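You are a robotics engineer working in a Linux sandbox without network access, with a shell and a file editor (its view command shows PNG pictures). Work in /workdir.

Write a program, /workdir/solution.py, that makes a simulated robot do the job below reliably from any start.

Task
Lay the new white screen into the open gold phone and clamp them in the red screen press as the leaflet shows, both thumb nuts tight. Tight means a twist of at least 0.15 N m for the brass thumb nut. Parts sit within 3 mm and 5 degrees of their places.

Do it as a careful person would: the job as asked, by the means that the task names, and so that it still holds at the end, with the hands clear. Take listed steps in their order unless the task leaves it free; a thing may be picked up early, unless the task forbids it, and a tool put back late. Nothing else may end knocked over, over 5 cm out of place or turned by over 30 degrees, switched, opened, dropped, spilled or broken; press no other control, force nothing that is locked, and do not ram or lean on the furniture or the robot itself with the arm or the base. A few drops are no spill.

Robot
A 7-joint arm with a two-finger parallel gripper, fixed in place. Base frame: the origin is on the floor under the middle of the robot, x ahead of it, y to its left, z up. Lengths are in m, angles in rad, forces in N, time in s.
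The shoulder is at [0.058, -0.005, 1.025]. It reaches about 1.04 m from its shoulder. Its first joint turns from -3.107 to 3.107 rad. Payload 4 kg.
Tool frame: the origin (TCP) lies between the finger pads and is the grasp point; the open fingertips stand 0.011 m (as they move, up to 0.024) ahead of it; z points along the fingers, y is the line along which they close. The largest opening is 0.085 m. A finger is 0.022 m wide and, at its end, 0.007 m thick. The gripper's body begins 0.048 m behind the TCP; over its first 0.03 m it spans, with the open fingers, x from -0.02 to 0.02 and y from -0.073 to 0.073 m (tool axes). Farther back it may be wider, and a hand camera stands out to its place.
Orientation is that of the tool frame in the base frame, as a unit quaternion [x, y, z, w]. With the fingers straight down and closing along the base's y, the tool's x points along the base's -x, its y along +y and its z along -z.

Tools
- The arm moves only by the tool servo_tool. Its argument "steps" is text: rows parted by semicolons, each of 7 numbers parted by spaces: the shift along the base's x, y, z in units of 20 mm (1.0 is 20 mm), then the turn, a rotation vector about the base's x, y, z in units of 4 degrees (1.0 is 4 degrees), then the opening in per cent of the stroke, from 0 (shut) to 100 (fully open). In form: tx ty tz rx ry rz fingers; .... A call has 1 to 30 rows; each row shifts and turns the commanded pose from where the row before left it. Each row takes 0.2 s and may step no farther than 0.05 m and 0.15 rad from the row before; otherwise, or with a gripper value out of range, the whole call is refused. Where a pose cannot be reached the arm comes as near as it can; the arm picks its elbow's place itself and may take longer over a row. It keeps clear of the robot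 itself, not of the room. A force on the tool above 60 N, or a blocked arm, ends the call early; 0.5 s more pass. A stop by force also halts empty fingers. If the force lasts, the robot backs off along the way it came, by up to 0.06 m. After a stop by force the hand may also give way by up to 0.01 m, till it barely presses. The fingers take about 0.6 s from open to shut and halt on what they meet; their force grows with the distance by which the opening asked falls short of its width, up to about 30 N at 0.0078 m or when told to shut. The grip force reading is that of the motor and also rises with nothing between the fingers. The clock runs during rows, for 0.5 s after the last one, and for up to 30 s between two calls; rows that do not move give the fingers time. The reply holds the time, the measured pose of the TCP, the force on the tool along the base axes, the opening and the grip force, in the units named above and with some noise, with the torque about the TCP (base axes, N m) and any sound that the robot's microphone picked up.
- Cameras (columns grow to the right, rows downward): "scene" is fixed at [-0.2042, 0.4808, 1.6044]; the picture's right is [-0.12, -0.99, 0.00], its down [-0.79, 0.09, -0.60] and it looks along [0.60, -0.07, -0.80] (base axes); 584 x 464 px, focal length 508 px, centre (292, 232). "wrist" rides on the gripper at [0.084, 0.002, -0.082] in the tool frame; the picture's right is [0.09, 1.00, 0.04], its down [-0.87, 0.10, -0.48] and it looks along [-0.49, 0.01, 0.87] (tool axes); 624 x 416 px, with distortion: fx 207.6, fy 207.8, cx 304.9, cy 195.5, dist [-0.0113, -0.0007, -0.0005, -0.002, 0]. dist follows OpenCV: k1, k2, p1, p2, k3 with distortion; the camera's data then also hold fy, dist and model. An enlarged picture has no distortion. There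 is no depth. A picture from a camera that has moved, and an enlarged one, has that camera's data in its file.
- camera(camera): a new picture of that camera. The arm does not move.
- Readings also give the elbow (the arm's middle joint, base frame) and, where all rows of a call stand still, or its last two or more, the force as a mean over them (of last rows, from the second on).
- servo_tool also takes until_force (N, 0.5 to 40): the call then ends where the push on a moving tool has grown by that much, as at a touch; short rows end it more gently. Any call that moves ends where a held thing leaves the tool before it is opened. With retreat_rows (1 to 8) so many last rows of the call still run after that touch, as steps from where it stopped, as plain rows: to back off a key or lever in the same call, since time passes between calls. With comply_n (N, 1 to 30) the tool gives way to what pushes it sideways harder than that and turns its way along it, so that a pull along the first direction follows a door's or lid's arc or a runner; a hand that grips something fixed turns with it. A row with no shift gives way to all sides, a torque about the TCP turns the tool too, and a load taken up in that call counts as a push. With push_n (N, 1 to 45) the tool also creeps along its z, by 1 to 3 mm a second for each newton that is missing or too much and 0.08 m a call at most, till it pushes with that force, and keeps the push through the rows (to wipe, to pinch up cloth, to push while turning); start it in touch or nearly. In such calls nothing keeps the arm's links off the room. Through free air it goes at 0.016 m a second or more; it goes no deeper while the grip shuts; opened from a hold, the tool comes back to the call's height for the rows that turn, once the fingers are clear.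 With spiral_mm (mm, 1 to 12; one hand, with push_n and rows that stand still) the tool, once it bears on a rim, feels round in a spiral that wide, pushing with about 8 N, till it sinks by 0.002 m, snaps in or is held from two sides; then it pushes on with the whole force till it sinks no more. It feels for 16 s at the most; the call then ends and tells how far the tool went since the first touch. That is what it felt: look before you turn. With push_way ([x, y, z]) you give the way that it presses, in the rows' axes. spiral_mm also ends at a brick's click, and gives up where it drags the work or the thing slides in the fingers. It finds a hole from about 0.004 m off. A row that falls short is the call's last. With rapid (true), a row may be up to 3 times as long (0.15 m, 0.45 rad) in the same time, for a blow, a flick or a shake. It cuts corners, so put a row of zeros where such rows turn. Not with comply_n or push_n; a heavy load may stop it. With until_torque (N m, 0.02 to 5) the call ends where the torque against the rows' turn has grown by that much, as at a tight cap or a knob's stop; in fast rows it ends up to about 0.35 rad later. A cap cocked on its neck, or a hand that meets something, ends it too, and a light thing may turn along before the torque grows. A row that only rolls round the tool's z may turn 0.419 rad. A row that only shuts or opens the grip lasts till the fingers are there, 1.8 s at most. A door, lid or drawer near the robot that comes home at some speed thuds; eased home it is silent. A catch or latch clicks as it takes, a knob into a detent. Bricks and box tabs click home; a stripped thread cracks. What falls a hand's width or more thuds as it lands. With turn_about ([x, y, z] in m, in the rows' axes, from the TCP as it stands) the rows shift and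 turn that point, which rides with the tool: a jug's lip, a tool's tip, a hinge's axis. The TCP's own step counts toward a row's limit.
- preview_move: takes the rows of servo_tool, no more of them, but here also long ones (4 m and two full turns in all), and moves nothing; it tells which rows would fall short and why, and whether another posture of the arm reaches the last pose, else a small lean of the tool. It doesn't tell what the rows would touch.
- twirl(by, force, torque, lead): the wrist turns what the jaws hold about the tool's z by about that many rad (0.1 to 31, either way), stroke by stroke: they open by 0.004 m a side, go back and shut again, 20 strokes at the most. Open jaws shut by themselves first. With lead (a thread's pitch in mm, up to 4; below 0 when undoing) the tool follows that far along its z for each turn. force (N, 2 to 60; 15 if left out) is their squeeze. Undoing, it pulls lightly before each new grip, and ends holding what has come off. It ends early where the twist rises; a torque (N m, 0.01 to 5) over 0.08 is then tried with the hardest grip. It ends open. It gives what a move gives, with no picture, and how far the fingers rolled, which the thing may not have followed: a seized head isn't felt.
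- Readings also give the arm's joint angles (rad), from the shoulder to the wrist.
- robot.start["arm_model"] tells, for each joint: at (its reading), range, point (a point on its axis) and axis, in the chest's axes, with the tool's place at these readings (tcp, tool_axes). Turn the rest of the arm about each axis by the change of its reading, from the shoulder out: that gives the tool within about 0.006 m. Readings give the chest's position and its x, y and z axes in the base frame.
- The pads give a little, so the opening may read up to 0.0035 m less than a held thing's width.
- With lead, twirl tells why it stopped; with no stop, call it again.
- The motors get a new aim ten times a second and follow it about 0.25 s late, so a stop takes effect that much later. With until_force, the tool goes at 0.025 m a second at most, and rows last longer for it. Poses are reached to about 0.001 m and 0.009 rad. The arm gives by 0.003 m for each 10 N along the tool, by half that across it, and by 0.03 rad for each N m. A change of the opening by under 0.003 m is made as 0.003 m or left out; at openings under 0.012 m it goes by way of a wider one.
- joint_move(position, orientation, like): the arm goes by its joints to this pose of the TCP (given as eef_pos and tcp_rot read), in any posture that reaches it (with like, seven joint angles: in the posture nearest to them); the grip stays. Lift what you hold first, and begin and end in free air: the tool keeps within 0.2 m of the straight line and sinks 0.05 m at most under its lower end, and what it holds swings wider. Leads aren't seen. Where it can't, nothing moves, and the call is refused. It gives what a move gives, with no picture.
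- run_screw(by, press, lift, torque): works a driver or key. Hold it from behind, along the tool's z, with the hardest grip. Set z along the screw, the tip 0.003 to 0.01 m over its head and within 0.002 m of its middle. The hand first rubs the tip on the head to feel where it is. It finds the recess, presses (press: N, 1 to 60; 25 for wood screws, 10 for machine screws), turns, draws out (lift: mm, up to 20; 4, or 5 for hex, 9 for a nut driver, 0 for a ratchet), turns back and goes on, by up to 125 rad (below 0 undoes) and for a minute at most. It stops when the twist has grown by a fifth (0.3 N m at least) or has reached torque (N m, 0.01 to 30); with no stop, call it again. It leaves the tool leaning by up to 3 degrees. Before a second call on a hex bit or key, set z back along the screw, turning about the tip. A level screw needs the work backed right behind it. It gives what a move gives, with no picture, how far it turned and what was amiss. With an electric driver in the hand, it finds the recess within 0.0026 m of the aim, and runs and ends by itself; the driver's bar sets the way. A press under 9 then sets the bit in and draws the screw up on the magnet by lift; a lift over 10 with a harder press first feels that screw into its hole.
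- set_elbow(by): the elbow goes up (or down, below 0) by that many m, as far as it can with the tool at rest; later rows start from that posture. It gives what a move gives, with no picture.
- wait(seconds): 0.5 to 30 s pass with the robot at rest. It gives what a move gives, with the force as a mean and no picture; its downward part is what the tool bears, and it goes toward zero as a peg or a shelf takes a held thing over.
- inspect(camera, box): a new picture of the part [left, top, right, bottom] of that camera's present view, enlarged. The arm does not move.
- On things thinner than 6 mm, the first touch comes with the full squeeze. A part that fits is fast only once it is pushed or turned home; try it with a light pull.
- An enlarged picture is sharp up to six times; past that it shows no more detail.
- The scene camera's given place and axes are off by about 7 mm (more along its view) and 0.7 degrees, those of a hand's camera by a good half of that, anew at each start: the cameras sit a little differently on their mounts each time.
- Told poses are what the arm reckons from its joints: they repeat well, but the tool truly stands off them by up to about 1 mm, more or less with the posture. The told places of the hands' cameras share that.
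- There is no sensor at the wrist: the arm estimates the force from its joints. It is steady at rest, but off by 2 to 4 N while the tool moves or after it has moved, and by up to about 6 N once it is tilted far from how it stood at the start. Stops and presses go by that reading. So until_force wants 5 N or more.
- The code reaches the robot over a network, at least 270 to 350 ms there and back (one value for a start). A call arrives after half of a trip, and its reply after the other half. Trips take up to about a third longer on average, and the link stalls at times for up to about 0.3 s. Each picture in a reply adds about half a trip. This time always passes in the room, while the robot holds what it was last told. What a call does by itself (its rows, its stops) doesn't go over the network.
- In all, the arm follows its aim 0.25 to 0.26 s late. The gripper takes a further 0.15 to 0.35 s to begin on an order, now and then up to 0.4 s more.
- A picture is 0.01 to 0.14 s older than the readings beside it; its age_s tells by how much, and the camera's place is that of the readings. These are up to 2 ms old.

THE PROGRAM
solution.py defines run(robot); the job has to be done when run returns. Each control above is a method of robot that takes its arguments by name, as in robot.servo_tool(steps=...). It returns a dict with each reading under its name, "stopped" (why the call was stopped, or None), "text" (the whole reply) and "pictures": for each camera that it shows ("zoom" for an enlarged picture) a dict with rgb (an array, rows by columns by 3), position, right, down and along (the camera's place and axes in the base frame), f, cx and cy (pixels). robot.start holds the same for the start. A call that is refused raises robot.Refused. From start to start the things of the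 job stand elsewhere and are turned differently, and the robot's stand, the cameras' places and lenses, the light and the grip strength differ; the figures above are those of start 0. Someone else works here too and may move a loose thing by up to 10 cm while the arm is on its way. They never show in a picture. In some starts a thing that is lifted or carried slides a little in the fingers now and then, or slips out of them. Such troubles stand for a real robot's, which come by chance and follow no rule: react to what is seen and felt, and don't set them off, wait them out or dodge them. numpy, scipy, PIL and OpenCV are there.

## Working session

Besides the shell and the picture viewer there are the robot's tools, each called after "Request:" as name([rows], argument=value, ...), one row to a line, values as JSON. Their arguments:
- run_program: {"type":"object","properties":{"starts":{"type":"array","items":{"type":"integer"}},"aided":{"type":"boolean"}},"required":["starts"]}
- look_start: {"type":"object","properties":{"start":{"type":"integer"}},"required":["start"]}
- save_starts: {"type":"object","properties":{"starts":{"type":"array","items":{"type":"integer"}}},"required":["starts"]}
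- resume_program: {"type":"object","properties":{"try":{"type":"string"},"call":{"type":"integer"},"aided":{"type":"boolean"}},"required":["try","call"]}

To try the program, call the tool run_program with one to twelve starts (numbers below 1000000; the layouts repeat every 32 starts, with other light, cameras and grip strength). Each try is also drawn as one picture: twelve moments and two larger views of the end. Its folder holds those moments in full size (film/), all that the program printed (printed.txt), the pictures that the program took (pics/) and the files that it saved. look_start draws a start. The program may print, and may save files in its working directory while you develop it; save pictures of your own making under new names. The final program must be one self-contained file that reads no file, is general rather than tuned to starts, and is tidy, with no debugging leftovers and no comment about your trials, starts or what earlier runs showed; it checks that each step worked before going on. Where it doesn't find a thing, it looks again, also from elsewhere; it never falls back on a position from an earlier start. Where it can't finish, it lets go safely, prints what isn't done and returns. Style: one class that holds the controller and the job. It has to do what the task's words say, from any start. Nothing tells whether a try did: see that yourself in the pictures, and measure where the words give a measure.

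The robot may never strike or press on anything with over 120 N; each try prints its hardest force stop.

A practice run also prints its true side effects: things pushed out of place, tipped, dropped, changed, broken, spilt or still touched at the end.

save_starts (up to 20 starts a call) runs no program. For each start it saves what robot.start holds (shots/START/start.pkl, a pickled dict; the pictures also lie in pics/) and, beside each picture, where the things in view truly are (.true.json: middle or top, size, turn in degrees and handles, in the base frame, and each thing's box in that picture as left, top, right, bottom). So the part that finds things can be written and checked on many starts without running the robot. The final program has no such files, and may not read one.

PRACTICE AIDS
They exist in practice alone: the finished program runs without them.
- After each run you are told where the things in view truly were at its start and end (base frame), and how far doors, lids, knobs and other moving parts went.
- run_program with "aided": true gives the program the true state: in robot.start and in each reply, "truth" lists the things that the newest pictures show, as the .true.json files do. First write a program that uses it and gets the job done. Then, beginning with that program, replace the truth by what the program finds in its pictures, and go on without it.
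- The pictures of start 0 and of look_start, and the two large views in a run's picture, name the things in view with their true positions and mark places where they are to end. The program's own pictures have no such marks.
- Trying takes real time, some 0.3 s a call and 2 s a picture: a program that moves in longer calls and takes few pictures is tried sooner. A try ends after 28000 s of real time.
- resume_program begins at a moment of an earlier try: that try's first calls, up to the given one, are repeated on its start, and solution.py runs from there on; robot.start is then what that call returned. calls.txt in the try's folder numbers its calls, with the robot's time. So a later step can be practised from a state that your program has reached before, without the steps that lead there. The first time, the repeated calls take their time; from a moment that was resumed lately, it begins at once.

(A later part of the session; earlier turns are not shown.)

```bash
cd /workdir; cat dev/p4_job.py
```

```text
# ----------------------------------------------------------------------------------------- the job

# The parts in the leaflet's order, each with the x and z of its place on the press in mm.
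PLAN = [('mould', 0, 10.8), ('phone', 0, 14.1), ('screen', 0, 15.3), ('pad', 0, 23.8), ('plate', 0, 30.1),
        ('bar', 0, 38.5), ('washer', -STUD_X, 43.8), ('washer', STUD_X, 43.8),
        ('nut', -STUD_X, 66.8), ('nut', STUD_X, 66.8)]
NUT_SEAT = 58.6  # mm, the z of a nut that is down on its washer
PITCH = 1.25  # mm
TWIST, LEAST_TWIST = 0.3, 0.2  # N m
SQUEEZE = dict(mould=0.003, screen=0.006, pad=0.0125)
WORKING_HEIGHT, FREE_HEIGHT = 0.78, 1.12
BOTTLE_HEIGHT, BOTTLE_RADIUS = 0.175, 0.034
# Boxes that the hand keeps out of, given like parts in the frame of the bench under the press.
BENCH = pose(), (3, 3, 0.1)
MAT = pose(0, -0.0275, 0.005), (0.77, 0.158, 0.1)
LEAFLET = pose(-0.035, 0.131, 0.132, lean=(63 * DEG, 0, 0)), (0.44, 0.31, 0.1)
CLUTTER = pose(0, 0.42, 0.19), (3, 0.4, 0.2)
PLAY = 0.007  # by how much the open fingers are wider than the part
TOUCH = 6.0  # N
TRIES = 12


class Job:
    """Drives the robot through the job. A step that fails raises RuntimeError with the reason."""

    def __init__(self, robot):
        self.robot = robot
        self.reading = robot.start
        self.aim, self.opening = self.tool, WIDEST
        self.lens = robot.start['pictures']['wrist']
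        self.mount = inverse(self.tool) @ camera_pose(self.lens)
        self.correction = np.eye(4)
        model = robot.start['arm_model']
        joints = np.array([*model['point'][1::2], model['tcp']])
        self.shoulder = joints[0] + robot.start['chest position']
        self.upper_arm, self.forearm, self.hand_length = np.linalg.norm(np.diff(joints, axis=0), axis=1)
        self.press = self.bench = self.level = None
        self.bottles, self.blocks, self.scale = [], [], 0.95
        self.loose, self.laid, self.held = [], [], None
        self.homes, self.expected, self.tried, self.unreached = {}, {}, [], []
        self.not_there = {kind: [] for kind in SHAPES}
        self.calibrated = self.press_known = self.stack_in_doubt = self.tight = False

    # -------------------------------------------------------------------------------------- moving

    @property
    def tool(self):
        return pose(*self.reading['eef_pos'], lean=Rotation.from_quat(self.reading['tcp_rot']).as_rotvec())

    def follow(self, poses, **options):
        """Runs through the poses, a row for each. Tells whether nothing stopped the arm."""
        for first in range(0, len(poses), 30):
            rows = []
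            for goal in poses[first:first + 30]:
                shift, turn = (goal - self.aim)[:3, 3], as_step(goal @ inverse(self.aim))[3:]
                row = *shift / 0.02, *turn / (4 * DEG), 100 * min(1, self.opening / WIDEST)
                rows.append(' '.join(f'{number:.4f}' for number in row))
                self.aim = goal
            self.note(self.robot.servo_tool(steps='; '.join(rows), **options))
            if self.reading['stopped']:
                return False
            if not close_to(self.tool, goal, 0.012, 5 * DEG):
                self.unreached.append(poses[-1])
                raise RuntimeError('the arm does not reach there')
        return True

    def note(self, reading):
        """Takes in a reply. The tool scatters round the commanded pose, so that is reckoned as a running mean."""
        self.reading = reading
        astray = reading['stopped'] or not close_to(self.tool, self.aim, 2 * MM, 0.02)
        self.aim = self.tool if astray else self.aim @ from_step(0.3 * as_step(inverse(self.aim) @ self.tool))
        if self.held and reading['grip_force'] < 1.2:
            kind, self.held = self.held.part.kind, None
            if apart(self.expected[kind], self.tool) > 0.03:
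                self.forget(kind)
            raise RuntimeError('it slipped from the fingers')

    def bearing(self, tool, roll=0.0):
        """A tool pose as place, yaw and lean. The yaw is counted so that the wrist's roll is near roll."""
        lean = lean_of(-tool[:3, 2])
        yaw = yaw_of(pose(lean=-lean) @ tool)
        near = self.azimuth(tool) + roll
        return np.r_[tool[:3, 3], near + wrapped(yaw - near), lean]

    def azimuth(self, frame):
        return np.arctan2(*(frame[:3, 3] - self.shoulder)[1::-1])

    def way(self, stops, pace):
        """Poses from here through the stops. Wide turns take the wrist through the middle of its range."""
        marks = [self.bearing(self.aim, self.reading['joint angles'][6])]
        for stop in stops:
            change = self.bearing(stop) - marks[-1]
            if abs(wrapped(change[3])) < 25 * DEG:
                change[3] = wrapped(change[3])
            count = max(np.linalg.norm(change[:3]) / pace, (abs(change[3]) + np.linalg.norm(change[4:])) / 0.14)
            marks.extend(marks[-1] + np.linspace(0, change, int(count) + 2)[1:])
        return [pose(*mark[:4], mark[4:]) @ FINGERS_DOWN for mark in marks[1:]]

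    def move(self, *stops, pace=0.015):
        """Goes through free air and lets the arm settle."""
        if not self.follow(self.way(stops, pace) + [stops[-1]] * 4):
            raise RuntimeError(f"the arm was stopped: {self.reading['stopped']}")

    def feel(self, goal):
        """Goes slowly toward the pose. Tells whether the hand met something that stopped it twice in one place."""
        line, stop = (goal - self.aim)[:3, 3], None
        for force in TOUCH + np.array([0, 0, 2, 4]):
            if self.follow(self.way([goal], 2 * MM), until_force=float(force)):
                return False
            self.aim = pose(*line * ((self.tool - goal)[:3, 3] @ line) / (line @ line)) @ goal
            if stop is not None and close_to(self.tool, stop, 1.2 * MM):
                break
            stop = self.tool
        return True

    def rise(self, height):
        self.move(self.within_reach(pose(z=height) @ self.aim), pace=0.01)

    def straighten_arm(self):
        """Brings the arm back to its plain posture, with the elbow up, which leaves the wrist its whole range."""
        joints, azimuth = self.reading['joint angles'], self.azimuth(self.tool)
        if not self.held and (np.cos(joints[0] - azimuth) < 0 or joints[5] < 0):
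            self.rise(FREE_HEIGHT - self.aim[2, 3])
            goal = pose(*self.shoulder[:2], yaw=azimuth) @ pose(0.4, 0, FREE_HEIGHT) @ FINGERS_DOWN
            self.note(self.robot.joint_move(position=goal[:3, 3].tolist(), like=[float(azimuth), 0.3, 0, 1.3, 0, 1.5, 0],
                                            orientation=Rotation.from_matrix(goal[:3, :3]).as_quat().tolist()))
        arm = self.arm_for(self.tool)
        across = np.eye(3) - np.outer(arm, arm) / (arm @ arm)
        elbow = across @ (self.reading['elbow'] - self.shoulder)
        highest = np.linalg.norm(elbow) * np.linalg.norm(across @ UP)
        if highest - elbow[2] > max(0.01, 0.15 * highest):
            self.note(self.robot.set_elbow(by=float(0.97 * highest - elbow[2])))

    def arm_for(self, tool):
        """The vector from the shoulder to the wrist for this pose."""
        return tool[:3, 3] - self.hand_length * tool[:3, 2] - self.shoulder

    def wrist_bend(self, tool):
        """The angle between the hand and the forearm for this pose, with the elbow up."""
        arm = self.arm_for(tool)
        span = np.linalg.norm(arm)
        dip = np.arccos(np.clip((span ** 2 + self.forearm ** 2 - self.upper_arm ** 2) / (2 * span * self.forearm), -1, 1))
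        forearm = pose(yaw=np.arctan2(arm[1], arm[0])) @ pose(lean=(0, dip - np.arcsin(arm[2] / span), 0))
        return np.arccos(np.clip(forearm[:3, 0] @ tool[:3, 2], -1, 1))

    def overreach(self, tool):
        """By how much the arm is too short for this pose, as a vector."""
        arm = self.arm_for(tool)
        return arm * max(0.0, 1 - (self.upper_arm + self.forearm - 0.014) / np.linalg.norm(arm))

    def within_reach(self, tool):
        return pose(*-self.overreach(tool)) @ tool

    def studs(self):
        """The poses of the studs' tips."""
        return [self.on_press(side * STUD_X, STUD_TOP) for side in (-1, 1)]

    def on_press(self, x, z):
        return self.press @ pose(x * self.scale * MM, 0, z * self.scale * MM)

    def on_stud(self, item):
        return any(gap_to(item.pose, item.part.size, (*stud[:2, 3], item.pose[2, 3])) < 0 for stud in self.studs())

    def obstacles(self):
        """All that the hand must not hit, as boxes with a margin."""
        boxes = [(self.bench @ frame, size) for frame, size in (BENCH, MAT, LEAFLET, CLUTTER)] + self.blocks
        boxes += [(self.press, scaled('press', self.scale).size)]
        boxes += [(stud, (0.01, 0.01, 0.06)) for stud in self.studs()]
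        boxes += [(item.pose, item.part.size) for item in self.loose + self.laid]
        bottles = [(top @ pose(z=-0.03), (0, 0, BOTTLE_HEIGHT), BOTTLE_RADIUS + 0.01) for top in self.bottles]
        return [(frame, size, 0) for frame, size in boxes] + bottles

    def gaps(self, tools, opening):
        """How near the hand and what it holds come to each obstacle (rows) in each of these poses (columns)."""
        points = [filled(body, 4) for body in fingers(opening) + wrist(self.mount[:3, 3])]
        if self.held:
            points.append(carried(self.held.pose, filled(bounds(self.held.part.size), 11)[::11]))
        points = np.vstack(points)
        swept = np.stack([carried(tool, points) for tool in tools])
        return np.array([gap_to(frame, size, swept).min(axis=1) - margin for frame, size, margin in self.obstacles()])

    def strain(self, tool):
        """A cost for poses that stretch the arm, wind up the wrist, lean the hand or have proved out of reach."""
        bearing = self.bearing(tool)
        roll, lean = abs(bearing[3] - self.azimuth(tool)), np.linalg.norm(bearing[4:])
        short = np.linalg.norm(self.overreach(pose(z=0.03) @ tool))
        short += 0.01 * sum(close_to(tool, old, 0.1, 30 * DEG) for old in self.unreached)
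        excess = roll - 140 * DEG, lean - 40 * DEG, abs(self.wrist_bend(tool) - 67 * DEG) - 41 * DEG
        return short / (2 * MM) + 0.2 * roll + 2 * lean + np.maximum(excess, 0) @ (40, 20, 30)

    def times_tried(self, tool):
        """How often the fingers have been put there for the present part."""
        return sum(apart(tool, old) < 0.012 and abs(tool[:3, 1] @ old[:3, 1]) > 0.8 for old in self.tried)

    def hindrance(self, tools, opening):
        """A cost for each pose: its strain, its lack of room, and that it has been tried in vain."""
        lack = np.maximum(0, 3 * MM - self.gaps(tools, opening)).sum(axis=0) / MM
        return lack + [self.strain(tool) + 10 * self.times_tried(tool) for tool in tools]

    def stand_off(self, tool, least):
        """The pose that lies behind this one by so much, or by more if the hand is not clear there."""
        tools = [tool @ pose(z=-back) for back in least + np.arange(0, 0.06, 0.01)]
        return tools[np.minimum(self.gaps(tools, self.opening).min(axis=0), 3 * MM).argmax()]

    def route(self, stops):
        """Poses through the stops, each lifted until it is clear of everything. A part is carried low."""
        poses = [self.aim, *self.way(stops, 0.01 if self.held else 0.015)]
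        if self.held:
            poses = [pose(z=min(self.aim[2, 3], stops[-1][2, 3]) - each[2, 3]) @ each for each in poses]
        indices = tight = np.arange(len(poses))
        lifts = np.zeros(len(poses))

        def lifted(chosen):
            return [self.within_reach(pose(z=lifts[index]) @ poses[index]) for index in chosen]

        while len(tight) and lifts.max() < 0.25:
            gaps = self.gaps(lifted(tight), self.opening)
            # Parts that someone has moved may lie anywhere on the bench, which is the first obstacle.
            lack = np.maximum(0.009 - gaps.min(axis=0), 0.029 - gaps[0])
            tight, lack = tight[lack > 0], lack[lack > 0]
            lifts[tight] += np.maximum(lack, 4 * MM)
        lifts = (lifts - 0.015 * np.maximum(abs(indices - indices[:, None]) - 1, 0)).max(axis=1)
        return [*lifted([*indices[:-1:2], -1]), stops[-1]]

    def travel(self, goal):
        """Goes to the pose, straight or by a lane in front of the studs, whichever is shorter and lower."""
        def cost(route):
            places = np.array([stop[:3, 3] for stop in (self.aim, *route)])
            legs = np.linalg.norm(np.diff(places, axis=0) * (1, 1, 4), axis=1)
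            return legs @ (1 + 30 * bool(self.held) * ((places[1:, 2] + places[:-1, 2]) / 2 - places[:, 2].min()))

        def in_lane(tool, lane, x=None):
            local = inverse(self.press) @ tool
            local[:2, 3] = local[0, 3] if x is None else x, lane
            return self.press @ local

        self.straighten_arm()
        side, ways = np.sign((inverse(self.press) @ self.aim)[0, 3]), [[goal]]
        for lane in (-0.03, -0.055, -0.075):
            firsts = [in_lane(self.aim, lane)]
            if self.held and not self.held.part.round:
                firsts += [in_lane(goal, lane, side * x) for x in (0.14, 0.19)]
            ways += [[first, in_lane(goal, lane), goal] for first in firsts]
        self.move(*min(map(self.route, ways if apart(self.aim, goal) > 0.04 else ways[:1]), key=cost), pace=0.03)

    # -------------------------------------------------------------------------------------- seeing

    def look(self, points, level):
        """An enlarged picture of these points. What hides things at the given level is masked."""
        camera = SimpleNamespace(pose=self.tool @ self.mount @ self.correction, f=self.lens['f'],
                                 centre=np.array([self.lens['cx'], self.lens['cy']]))
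        pixels, size = project(camera, points), np.array(self.lens['rgb'].shape[1::-1])
        low = np.clip(pixels.min(axis=0), 0, size - 40)
        box = [int(side) for side in (*low, *np.clip(pixels.max(axis=0), low + 40, size))]
        view = view_of(self.robot.inspect(camera='wrist', box=box)['pictures']['zoom'], self.correction)
        for body in fingers(self.reading['width'], 1 * MM):
            hide(view, carried(self.tool, body))
        in_hand = [SimpleNamespace(part=self.held.part, pose=self.tool @ self.held.pose)] if self.held else []
        for item in self.laid + in_hand:
            if item.pose[2, 3] > level + 5 * MM:
                hide(view, carried(item.pose, bounds(item.part.size, 1 * MM)))
        return view

    def look_at(self, part, frame, margin):
        view = self.look(carried(frame, bounds(part.size + (2 * margin, 2 * margin, 0))), frame[2, 3])
        for stud in self.studs():
            if stud[2, 3] > frame[2, 3]:
                hide(view, carried(stud, bounds(np.array([0.009, 0.009, (stud - frame)[2, 3]]))))
        return view

    def over_press(self, x, y, height, turn):
        return self.within_reach(self.press @ pose(x, y, height, turn * DEG) @ FINGERS_DOWN)
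< truncated lines 274-582 >
...ool, shifts = min(options, key=lambda option: option[0])
        self.tried.append(tool)
        self.loose.append(item)
        try:
            self.travel(self.stand_off(tool, 0.02))
        finally:
            self.loose.pop()
        action(tool, [pose(*shift) for shift in shifts])
        self.expected[part.kind] = pose(*0.6 * shifts[-1]) @ item.pose

    def push(self, tool, moves):
        """Lowers the fingertips beside a part and makes these moves, as far as nothing holds them back."""
        if self.feel(pose(z=-0.006) @ tool):
            self.rise(0.7 * MM)
        self.follow(self.way([move @ self.aim for move in moves], 3 * MM), until_force=2 * TOUCH)
        self.move(pose(*-0.3 * moves[0][:2, 3], 0.004) @ self.aim)
        self.rise(0.03)

    def stroke(self, tool, moves):
        """Sets the fingertips on a part and makes these moves under light pressure."""
        if not self.feel(pose(z=-0.008) @ tool):
            raise RuntimeError('the fingertips do not meet it')
        self.follow(self.way([move @ self.aim for move in moves], 3 * MM), push_n=8)
        self.rise(0.03)

    def pick(self, item, grasp):
        """Grips the part and lifts it a little."""
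        part = item.part
        self.opening = part.size[1] + PLAY
        self.tried.append(grasp)
        self.move(self.stand_off(grasp, part.depth + 0.004))
        self.feel(grasp)
        if not close_to(self.tool, grasp, 2.5 * MM + max(0, part.depth - part.size[2]) / 2):
            raise RuntimeError('the fingers do not get round it')
        self.close_on(part)
        if part.kind == 'pad':
            part = scaled('pad', self.scale, self.reading['width'] / part.size[1])
        home = self.homes.setdefault(len(self.laid), item.pose)
        self.held, self.tried = SimpleNamespace(part=part, pose=inverse(self.tool) @ item.pose, home=home), []
        self.rise(self.over_studs(part, item.pose) + 0.005 if self.on_stud(item) else 0.018)
        self.measure_held()

    def over_studs(self, part, frame):
        """How far a part has to be lifted from this pose to be above the studs."""
        return (self.studs()[0] - frame)[2, 3] + part.size[2]

    def release(self):
        """Opens the fingers and draws the hand back."""
        width = scaled(self.held.part.kind, self.scale).size[1] if self.held else self.reading['width']
        self.held = None
        self.set_fingers(width + 0.012)
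        self.move(self.aim @ pose(z=-0.025), pace=0.01)

    def tool_for(self, place):
        """The tool pose that puts the held part at the place."""
        return place @ inverse(self.held.pose)

    def bring(self, place, height):
        """Carries the part to that height over its place. Returns the place, turned as suits the arm."""
        places = alike(self.held.part, place)
        tools = [self.tool_for(each) for each in places]
        room = self.gaps([pose(z=height) @ tool for tool in tools], self.opening + 0.02).min(axis=0)
        costs = [self.strain(tool) + 0.2 * abs(self.bearing(tool)[3] - self.bearing(self.tool)[3]) for tool in tools]
        place = places[np.argmin(costs + np.maximum(0, 8 * MM - room) / MM)]
        self.travel(self.tool_for(pose(z=height) @ place))
        for _ in range(3):
            before = self.held.pose
            if not self.measure_held():
                raise RuntimeError('it cannot be made out in the fingers')
            self.held.pose = min(alike(self.held.part, self.held.pose), key=lambda each: np.linalg.norm(each - before))
            self.move(self.tool_for(pose(z=height) @ place))
            if deviation(self.held.part, self.held.pose, before)[0] < 0.7 * MM:
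                break
        return place

    def rub(self, radius):
        """Circles with the part under light pressure, so that it slips off a rim or a chamfer."""
        middle = pose(z=-1.5 * MM) @ self.aim
        self.follow([shift @ middle for shift in circle(radius)])

    def lower(self, place):
        """Lowers the part by touch to the place."""
        for radius in (0.9 * MM, 1.4 * MM, 2 * MM, None):
            self.feel(self.tool_for(pose(z=-0.003) @ place))
            if not radius or (self.tool @ self.held.pose - place)[2, 3] < 1.3 * MM:
                break
            self.rub(radius)

    def insert(self, place, entry):
        """Lowers the part from that height. If one end stays up, it tries again toward the other end."""
        for _ in range(4):
            self.move(self.tool_for(pose(z=entry) @ place), pace=0.01)
            self.lower(place)
            self.measure_held()
            lies = self.tool @ self.held.pose
            if carried(lies, bounds(self.held.part.size))[:, 2].max() < place[2, 3] + 2 * MM:
                return
            downhill = lies[:2, 2] / max(np.linalg.norm(lies[:2, 2]), 0.5 * DEG)
            place = pose(*0.7 * MM * downhill) @ place
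        raise RuntimeError('it does not go down into its place')

    def put(self, x, z):
        """Lays the held part at this place on the press and lets go."""
        part, place = self.held.part, self.on_press(x, z)
        on_stud, self.expected[part.kind] = part.round or part.kind == 'bar', place
        place = self.bring(place, self.over_studs(part, place) + 0.015 if on_stud else 0.027)
        place_on_press = inverse(self.press) @ place
        self.check_press(place)
        place = self.press @ place_on_press
        # The fingertips come down first if the part has slid up in them, and beside the thin screen.
        depth = -carried(inverse(self.held.pose), fingers(self.reading['width'])[0])[:, 2].min()
        short = depth - 1 * MM if part.kind == 'screen' else max(0, depth - part.depth)
        if on_stud:
            self.insert(pose(z=self.over_studs(part, place) - 0.005) @ place, 0.008)
            # A washer is not pressed down, as that would tip the bar.
            self.lower(pose(z=short + 0.003 * (part.kind == 'washer')) @ place)
        else:
            self.insert(pose(z=short) @ place, 0.007)
        self.release()

    def turn_over(self, nut):
        """Sets an upturned nut on a free spot of the mat and turns it there: onto its edge, and then upright."""
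        _, width, height = nut.part.size
        lift = pose(z=0.02)

        def grip(at, z, lean):
            held_by_corner = pose(0.0075, 0, fingertip(width) - 0.0035) @ FINGERS_DOWN
            return at @ pose(z=z, lean=(0, lean * DEG, 0)) @ held_by_corner

        grid = product(np.arange(-0.28, 0.29, 0.04), (-0.055, 0), (0,), np.arange(12) * 30 * DEG)
        spots = [self.bench @ MAT[0] @ pose(*numbers) for numbers in grid]
        costs = sum(self.hindrance([grip(at, z, lean) for at in spots], opening) for z, lean, opening in
                    ((height, -55, width + 0.02), (width, -30, width), (height / 2, 0, 0.01),
                     (width / 2, 35, width + 0.02)))
        at = spots[np.argmin(costs + [3 * apart(each, nut.pose) for each in spots])]
        self.pick(nut, self.plan_grasp(nut))
        self.expected['nut'] = at @ pose(z=height)
        self.lower(self.bring(at @ pose(z=height), 0.02))
        self.release()
        for z in (height / 2, width / 2):
            self.move(lift @ grip(at, z, -55))
            self.feel(grip(at, z, -55))
            self.close_on(nut.part)
            self.move(lift @ self.aim, lift @ grip(at, width / 2, 35))
            self.feel(grip(at, height, 35))
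            self.release()

    def let_go(self):
        """Frees the hand. What it holds goes back where it was first found, or else straight down."""
        with suppress(RuntimeError, self.robot.Refused):
            if self.held:
                self.expected[self.held.part.kind] = self.held.home
                self.rise(0.01)
                self.bring(self.held.home, 0.02)
        with suppress(RuntimeError, self.robot.Refused):
            if self.held:
                self.feel(pose(z=(self.bench - self.aim)[2, 3]) @ self.aim)
        with suppress(RuntimeError, self.robot.Refused):
            self.release()

    # --------------------------------------------------------------------------------------- steps

    def lies_true(self, item, leeway=1.0):
        """Whether the part lies in the next place on the press."""
        place = self.on_press(*PLAN[len(self.laid)][1:])
        _, angle = deviation(item.part, item.pose, place)
        errors = apart(item.pose, place), abs(item.pose - place)[2, 3], angle
        return max(np.divide(errors, (1.5 * MM, 3 * MM, 3 * DEG))) < leeway and not item.part.upturned

    def look_again(self, kind):
        """Measures a part that has just been left in its place."""
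        item, _ = self.measure(self.last_known(kind))
        if not item:
            raise RuntimeError('it is not in its place')
        self.expected[kind] = item.pose
        return item

    def bed_in(self, screen):
        """Slides the screen onto the phone's middle and circles with it, so that it sinks into the frame."""
        phone, self.opening = self.laid[-1].pose, 0.012
        lies = pose(*screen.pose[:3, 3], yaw_of(screen.pose))
        wanted = pose(*phone[:2, 3], lies[2, 3], yaw_of(lies) + wrapped(yaw_of(phone) - yaw_of(lies), np.pi))
        tools = [twin @ pose(z=fingertip(self.opening)) @ FINGERS_DOWN for twin in alike(screen.part, lies)]
        tool = max(tools, key=lambda each: each[:3, 0] @ self.tool[:3, 0])
        self.move(pose(z=0.01) @ tool)
        self.stroke(tool, [shift @ wanted @ inverse(lies) for shift in [pose(), *circle(1 * MM)]])

    def check_stack(self):
        """Makes sure that the part laid last has not been knocked out of its place."""
        turn = yaw_of(inverse(self.press) @ self.tool @ self.held.pose)
        self.travel(self.tool_for(self.on_press(0, PLAN[len(self.laid)][2]) @ pose(0, -0.08, 0.02, turn)))
        top = self.laid.pop()
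        seen, _ = self.measure(top)
        if not seen or not self.lies_true(seen):
            self.expected[top.part.kind] = (seen or top).pose
            raise RuntimeError(f'the {top.part.name} under it has to be looked at again')
        self.laid.append(seen)

    def made_ready(self, item):
        """Frees a part or turns it over until it lies so that it can be taken."""
        for _ in range(5):
            if not self.can_take(item):
                self.shove(item)
            elif item.part.upturned:
                self.turn_over(item)
            else:
                break
            item = self.approach(item.part.kind)
        if item.part.upturned:
            raise RuntimeError('it lies upside down')
        return item

    def lay_next(self):
        """Fetches the next part, lays it in its place and checks how it lies."""
        kind, x, z = PLAN[len(self.laid)]
        item, leeway = self.approach(kind), 3.0 if kind == 'screen' else 1.0
        if not self.lies_true(item, leeway):
            item = self.made_ready(item)
            self.pick(item, self.plan_grasp(item))
            if self.stack_in_doubt and self.laid and not item.part.round:
                self.check_stack()
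            self.put(x, z)
            item = self.look_again(kind)
        if kind == 'screen' and self.lies_true(item, leeway):
            self.bed_in(item)
            item = self.look_again(kind)
        if not self.lies_true(item):
            raise RuntimeError('it does not lie true')
        self.laid.append(item)
        del self.expected[kind]
        self.stack_in_doubt = False

    def gap_under(self, nut):
        """How far a nut still stands above its washer."""
        return (nut.pose - self.on_press(0, NUT_SEAT))[2, 3]

    def turn_nut(self, nut, angle):
        """Screws a nut on by that angle at the most. Tells whether it came tight."""
        part = nut.part
        stud = min(self.studs(), key=lambda each: apart(each, nut.pose))
        height = (nut.pose - stud)[2, 3] - part.depth + fingertip(part.size[1])
        grasp = stud @ pose(z=height, yaw=150 * DEG) @ FINGERS_DOWN
        self.opening = part.size[1] + 0.014
        self.travel(grasp @ pose(z=-0.025))
        self.check_press(stud)
        self.move(grasp, pace=0.01)
        reply = self.robot.twirl(by=float(angle), force=15, torque=TWIST, lead=PITCH)
        self.note(reply)
        self.release()
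        expected = pose(z=-reply['fingers rolled'] / (2 * np.pi) * PITCH * MM) @ nut.pose
        seen = sighting([self.look_at(part, expected, 0.012)], part, expected)
        if seen.share < 0.6 or apart(seen.pose, stud) > 4 * MM:
            raise RuntimeError('a nut cannot be made out on its stud')
        nut.pose = seen.pose
        if not reply['stopped']:
            return False
        slipping = re.search(r'at about ([\d.]+) N m', reply['stopped'])
        if 'torque asked for' not in reply['stopped'] and not (slipping and float(slipping[1]) >= LEAST_TWIST):
            raise RuntimeError(reply['stopped'])
        if self.gap_under(nut) > 2.5 * MM:
            raise RuntimeError('a nut jams above its washer')
        return True

    def tighten(self):
        """Runs both nuts down and then tightens them in turn, so that the bar stays level."""
        nuts = self.laid[-2:]
        for nut in nuts[::-1] * 5:
            turns = (self.gap_under(nut) / MM - 0.8) / PITCH
            if turns > 0.5:
                self.turn_nut(nut, min(2 * np.pi * turns, 16))
        tight_in_a_row = 0
        for nut in nuts * 8:
            tight_in_a_row = tight_in_a_row + 1 if self.turn_nut(nut, np.pi) else 0
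            if tight_in_a_row == 3:
                self.tight = True
                return
        raise RuntimeError('they do not come tight')

    def steps_left(self):
        """What is still to do, in words and as a method."""
        steps = [('measuring the screen press', self.measure_press)] * (not self.press_known)
        for kind, x, _ in PLAN[len(self.laid):]:
            side = '' if not x else 'left ' if x < 0 else 'right '
            steps.append((f"laying the {side}{SHAPES[kind]['name']}", self.lay_next))
        return steps + [('tightening the thumb nuts', self.tighten)] * (not self.tight)

    def run(self):
        failed = []
        while self.steps_left() and failed.count(self.steps_left()[0][0]) < TRIES:
            words, step = self.steps_left()[0]
            try:
                step()
            except (RuntimeError, ValueError, cv2.error, self.robot.Refused) as trouble:
                print(f'Trouble in {words}: {trouble}.')
                failed.append(words)
                self.stack_in_doubt |= bool(self.laid) and apart(self.tool, self.press) < 0.14
                self.let_go()
        with suppress(RuntimeError, self.robot.Refused):
            self.rise(0.1)
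        left = ', '.join(words for words, _ in self.steps_left())
        print(f'Not done: {left}.' if left else 'Done: all parts are in the press and both nuts are tight.')


def run(robot):
    Job(robot).run()
```

```bash
cd /workdir; cat dev/build.sh dev/x0.py dev/x1.py dev/x2.py dev/x3.py dev/p9_debug.py; wc dev/p*.py; ls
```

```text
#!/bin/bash
cd /workdir; cat dev/p1_geo.py dev/p2_parts.py dev/p3_vision.py dev/p4_job.py > solution.py
[ "$1" = final ] || cat dev/p9_debug.py $@ >> solution.py
python3 -c "import solution"; rm -rf __pycache__
_init=Job.__init__
def _i(j,r):
    if 'wrist' not in r.start['pictures']: r.start['pictures']['wrist']=r.r.camera(camera='wrist')['pictures']['wrist']
    if 'eef_pos' not in r.start: r.start.update({k:v for k,v in r.r.wait(seconds=.5).items() if k!='pictures'})
    _init(j,r)
Job.__init__=_i
_run0=Job.run
def _x(j):
    _load(j,'042_start73',356); j.aim=j.tool; _run0(j)
Job.run=_x
_sl=Job.steps_left
Job.steps_left=lambda j:_sl(j) if len(j.laid)<6 else []
def _nt(j): j.tight=True
Job.tighten=_nt
_DROPS=dict(mould=1,phone=2,screen=2,pad=1,plate=2,bar=2,washer=2,nut=2); _done={}; _arm=[0]
_bring0=Job.put; _move0=Job.move
def _bring(j,*a):
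    n=len(j.laid)
    if _done.get(n,0)<_DROPS.get(j.held.part.kind,0): _done[n]=_done.get(n,0)+1; _arm[0]=1
    return _bring0(j,*a)
def _move(j,*stops,pace=.015):
    if not _arm[0]: return _move0(j,*stops,pace=pace)
    _arm[0]=0; poses=j.way(stops,pace)+[stops[-1]]*3; rng=np.random.default_rng(int(abs(j.tool.sum())*1e7)); cut=int(rng.integers(1,min(28,len(poses)-1))); rows=[]
    for i,goal in enumerate(poses[:cut+2]):
        if i==cut: j.opening=scaled(j.held.part.kind,j.scale).size[1]+.003; _log('DROP',j.held.part.kind,_rel(j,goal@j.held.pose))
        rows.append(' '.join(f'{x:.4f}' for x in (*(goal-j.aim)[:3,3]/.02,*as_step(goal@inverse(j.aim))[3:]/(4*DEG),100*j.opening/WIDEST))); j.aim=goal
    j.note(j.robot.servo_tool(steps='; '.join(rows))); j.follow([j.aim]*3); raise RuntimeError('drop did not take')
Job.put=_bring; Job.move=_move


# ======================================================================= development appendix
import pickle as _pk, traceback as _tb, time as _time
np.set_printoptions(suppress=True, precision=1, linewidth=200)
_F=[None]; _V=[]; _N=[0]; _T={}; _TR=[]
def _log(*a):
    print(f'[{_N[0]}]',*a,file=_F[0],flush=True)
def _s(F): return as_step(F)*[1e3,1e3,1e3,57.3,57.3,57.3]
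def _rel(j,F):
    L=inverse(j.press)@F; l=lean_of(L[:3,2]); return np.r_[L[:3,3]*1e3,l[:2]/DEG,yaw_of(pose(lean=-l)@L)/DEG]
class _R:
    def __init__(s,r): s.r=r; s.start=r.start; s.Refused=r.Refused
    def __getattr__(s,n):
        def f(**k):
            o=getattr(s.r,n)(**k); _N[0]+=1
            if o.get('truth'): _TR.append((_N[0],n,o['truth']))
            if 'eef_pos' in o:
                print(f"      .{_N[0]} {n} {({a:b for a,b in k.items() if a!='steps'}) or ''} t{o['clock']} p{np.array(o['eef_pos'])*1e3} F{o['wrist_force']} M{o['moment']} w{o['width']*1e3:.1f} g{o['grip_force']} j7 {o['joint angles']}",file=_F[0])
                extra=[l for l in o['text'].split('\n') if l.split(':')[0] not in('clock','eef_pos','tcp_rot','wrist_force','moment','width','grip_force','joint angles','elbow','chest position','chest axes',"joints allow a turn about the tool's z of")]
                if (o['stopped'] and 'as much as was asked' not in o['stopped']) or n!='servo_tool' or 'sound' in o['text'] or 'heard' in o['text']: _log('   >',' / '.join(extra).replace("the force on the tool changed by as much as was asked; the commanded pose now lies on the row's line, as far along as the tool got",'force')[:500],'|',o['stopped'] if n!='servo_tool' else '')
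            return o
        return f
def _wrap(name,after):
    orig=getattr(Job,name)
    def f(j,*a,**k):
        if name in('lay_next','tighten','put','let_go','shove','work_free','turn_over'): _T[_N[0]]=_pk.dumps({a:b for a,b in vars(j).items() if a not in('robot','reading')}); _log('--',name,PLAN[len(j.laid)][0] if name=='lay_next' else '') if name!='put' else 0
        try: o=orig(j,*a,**k)
        except Exception as e:
            if not getattr(e,'seen',0): _log('FAIL',name,e if isinstance(e,RuntimeError) else _tb.format_exc()); e.seen=1
            raise
        t=after(j,o,*a,**k)
        if t is not None: _log(name,*t)
        return o
    setattr(Job,name,f)
def _keep(j,v,*a,**k):
    _V.append(dict(n=_N[0],rgb=v.rgb.astype(np.uint8),pose=v.pose.copy(),f=v.f,centre=v.centre,free=v.free,press=j.press,scale=j.scale,tool=j.tool,w=j.reading['width'],fits=[]))
def _it(j,i):
    if i is None: return 'None'
    kd='upturned_'*i.part.upturned+i.part.kind; _V[-1]['fits'].append((kd,i.pose)); return f'{kd} {_rel(j,i.pose)} q{i.share:.2f}'
def _held(j,o):
    F=j.tool@j.held.pose; _V[-1]['fits'].append((j.held.part.kind,F)); v=SimpleNamespace(**_V[-1]); v.rgb=v.rgb.astype(np.float32)
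    L=inverse(pose(z=fingertip(j.reading['width']))@FINGERS_DOWN)@j.held.pose; l=lean_of(L[:3,2])
    return j.held.part.kind,np.r_[L[:3,3]*1e3,l[:2]/DEG,yaw_of(pose(lean=-l)@L)/DEG],f"q{sighting([v],j.held.part,F).share:.2f} w{j.reading['width']*1e3:.1f}/{j.held.part.size[1]*1e3:.1f}"
_wrap('look',_keep)
_wrap('measure_press',lambda j,o:([_rel(j,b)[:2] for b in j.bottles],_s(j.correction),j.press[:3,3]*1e3,round(yaw_of(j.press)/DEG,2),round(j.scale,4)))
_wrap('adjust',lambda j,o,m:([round(float(np.mean(abs(x.error)<3*x.slack)),2) for x in m],) if len(m)==6 else None)
def _cp(j,o,place):
    v=SimpleNamespace(**_V[-1]); v.rgb=v.rgb.astype(np.float32); part=scaled('press',j.scale)
    F,_=fit([v],part.outline,v.press,(0.01,0.01,1e-6,1e-6,1e-6,0.05),5*MM); _V[-1]['fits'].append(('press',F))
    return _rel(SimpleNamespace(press=v.press),F)[[0,1,5]],f'd{apart(F@inverse(v.press)@place,place)*1e3:.1f}',[round(float(fit([v],part.outline[part.outline[:,a]!=0],F,[.001]*6,MM)[1]),2) for a in (3,4)],'MOVED'*(not np.allclose(v.press,j.press))
_wrap('check_press',_cp)
def _tn(j,o,nut,a): _V[-1]['fits'].append(('nut',nut.pose)); return _rel(j,nut.pose),f'gap {j.gap_under(nut)*1e3:.1f}',o
_wrap('turn_nut',_tn)
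_wrap('survey',lambda j,o,*a,**k:(a,*['\n        '+_it(j,i) for i in j.loose]))
_wrap('measure',lambda j,o,*a,**k:(_it(j,o[0]),))
_wrap('measure_held',_held)
_wrap('feel',lambda j,o,*a,**k:(_rel(j,j.tool@j.held.pose),o,j.reading['wrist_force']) if j.held else None)
_wrap('rub',lambda j,o,*a,**k:(_rel(j,j.tool@j.held.pose),j.reading['wrist_force']))
def _ps(j,o,tool,moves): return _rel(j,tool@pose(z=fingertip(0))@FINGERS_DOWN),'by',j.press[:3,:3].T@(moves[-1]@tool-tool)[:3,3]*1e3
_wrap('push',_ps); _wrap('stroke',_ps)
for _n in ('lay_next','approach','work_free','shove','turn_over','pick','put','tighten','let_go','travel','move'): _wrap(_n,lambda *a,**k:None)
def run(robot):
    _F[0]=open('dbg.txt','w'); t0=_time.process_time(); j=Job(_R(robot))
    try: j.run()
    except Exception: _log(_tb.format_exc()); print(_tb.format_exc()[-90:])
    if 'truth' in robot.start:
        for c in ('scene','wrist'): j.robot.camera(camera=c)
        _pk.dump(_TR,open('truth.pkl','wb'))
    _log('END',j.reading['clock'],'cpu',round(_time.process_time()-t0)); _F[0].close(); _pk.dump(_V,open('views.pkl','wb')); _T[_N[0]]=_pk.dumps({a:b for a,b in vars(j).items() if a not in('robot','reading')}); _pk.dump(_T,open('states.pkl','wb'))
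def _load(j,name,n): vars(j).update(_pk.loads(_pk.load(open(f'/workdir/runs/{name}/states.pkl','rb'))[n])); _N[0]=n
    90    395   2802 dev/p1_geo.py
   179   1296   9469 dev/p2_parts.py
   203   1491  11216 dev/p3_old.py
   227   1687  12692 dev/p3_vision.py
   885   5569  48256 dev/p4_job.py
   654   3972  34761 dev/p4_old.py
    71    343   5417 dev/p9_debug.py
    15     71    641 dev/pads.py
  2324  14824 125254 total
dev
pics
runs
shots
solution.py
start0
v
```

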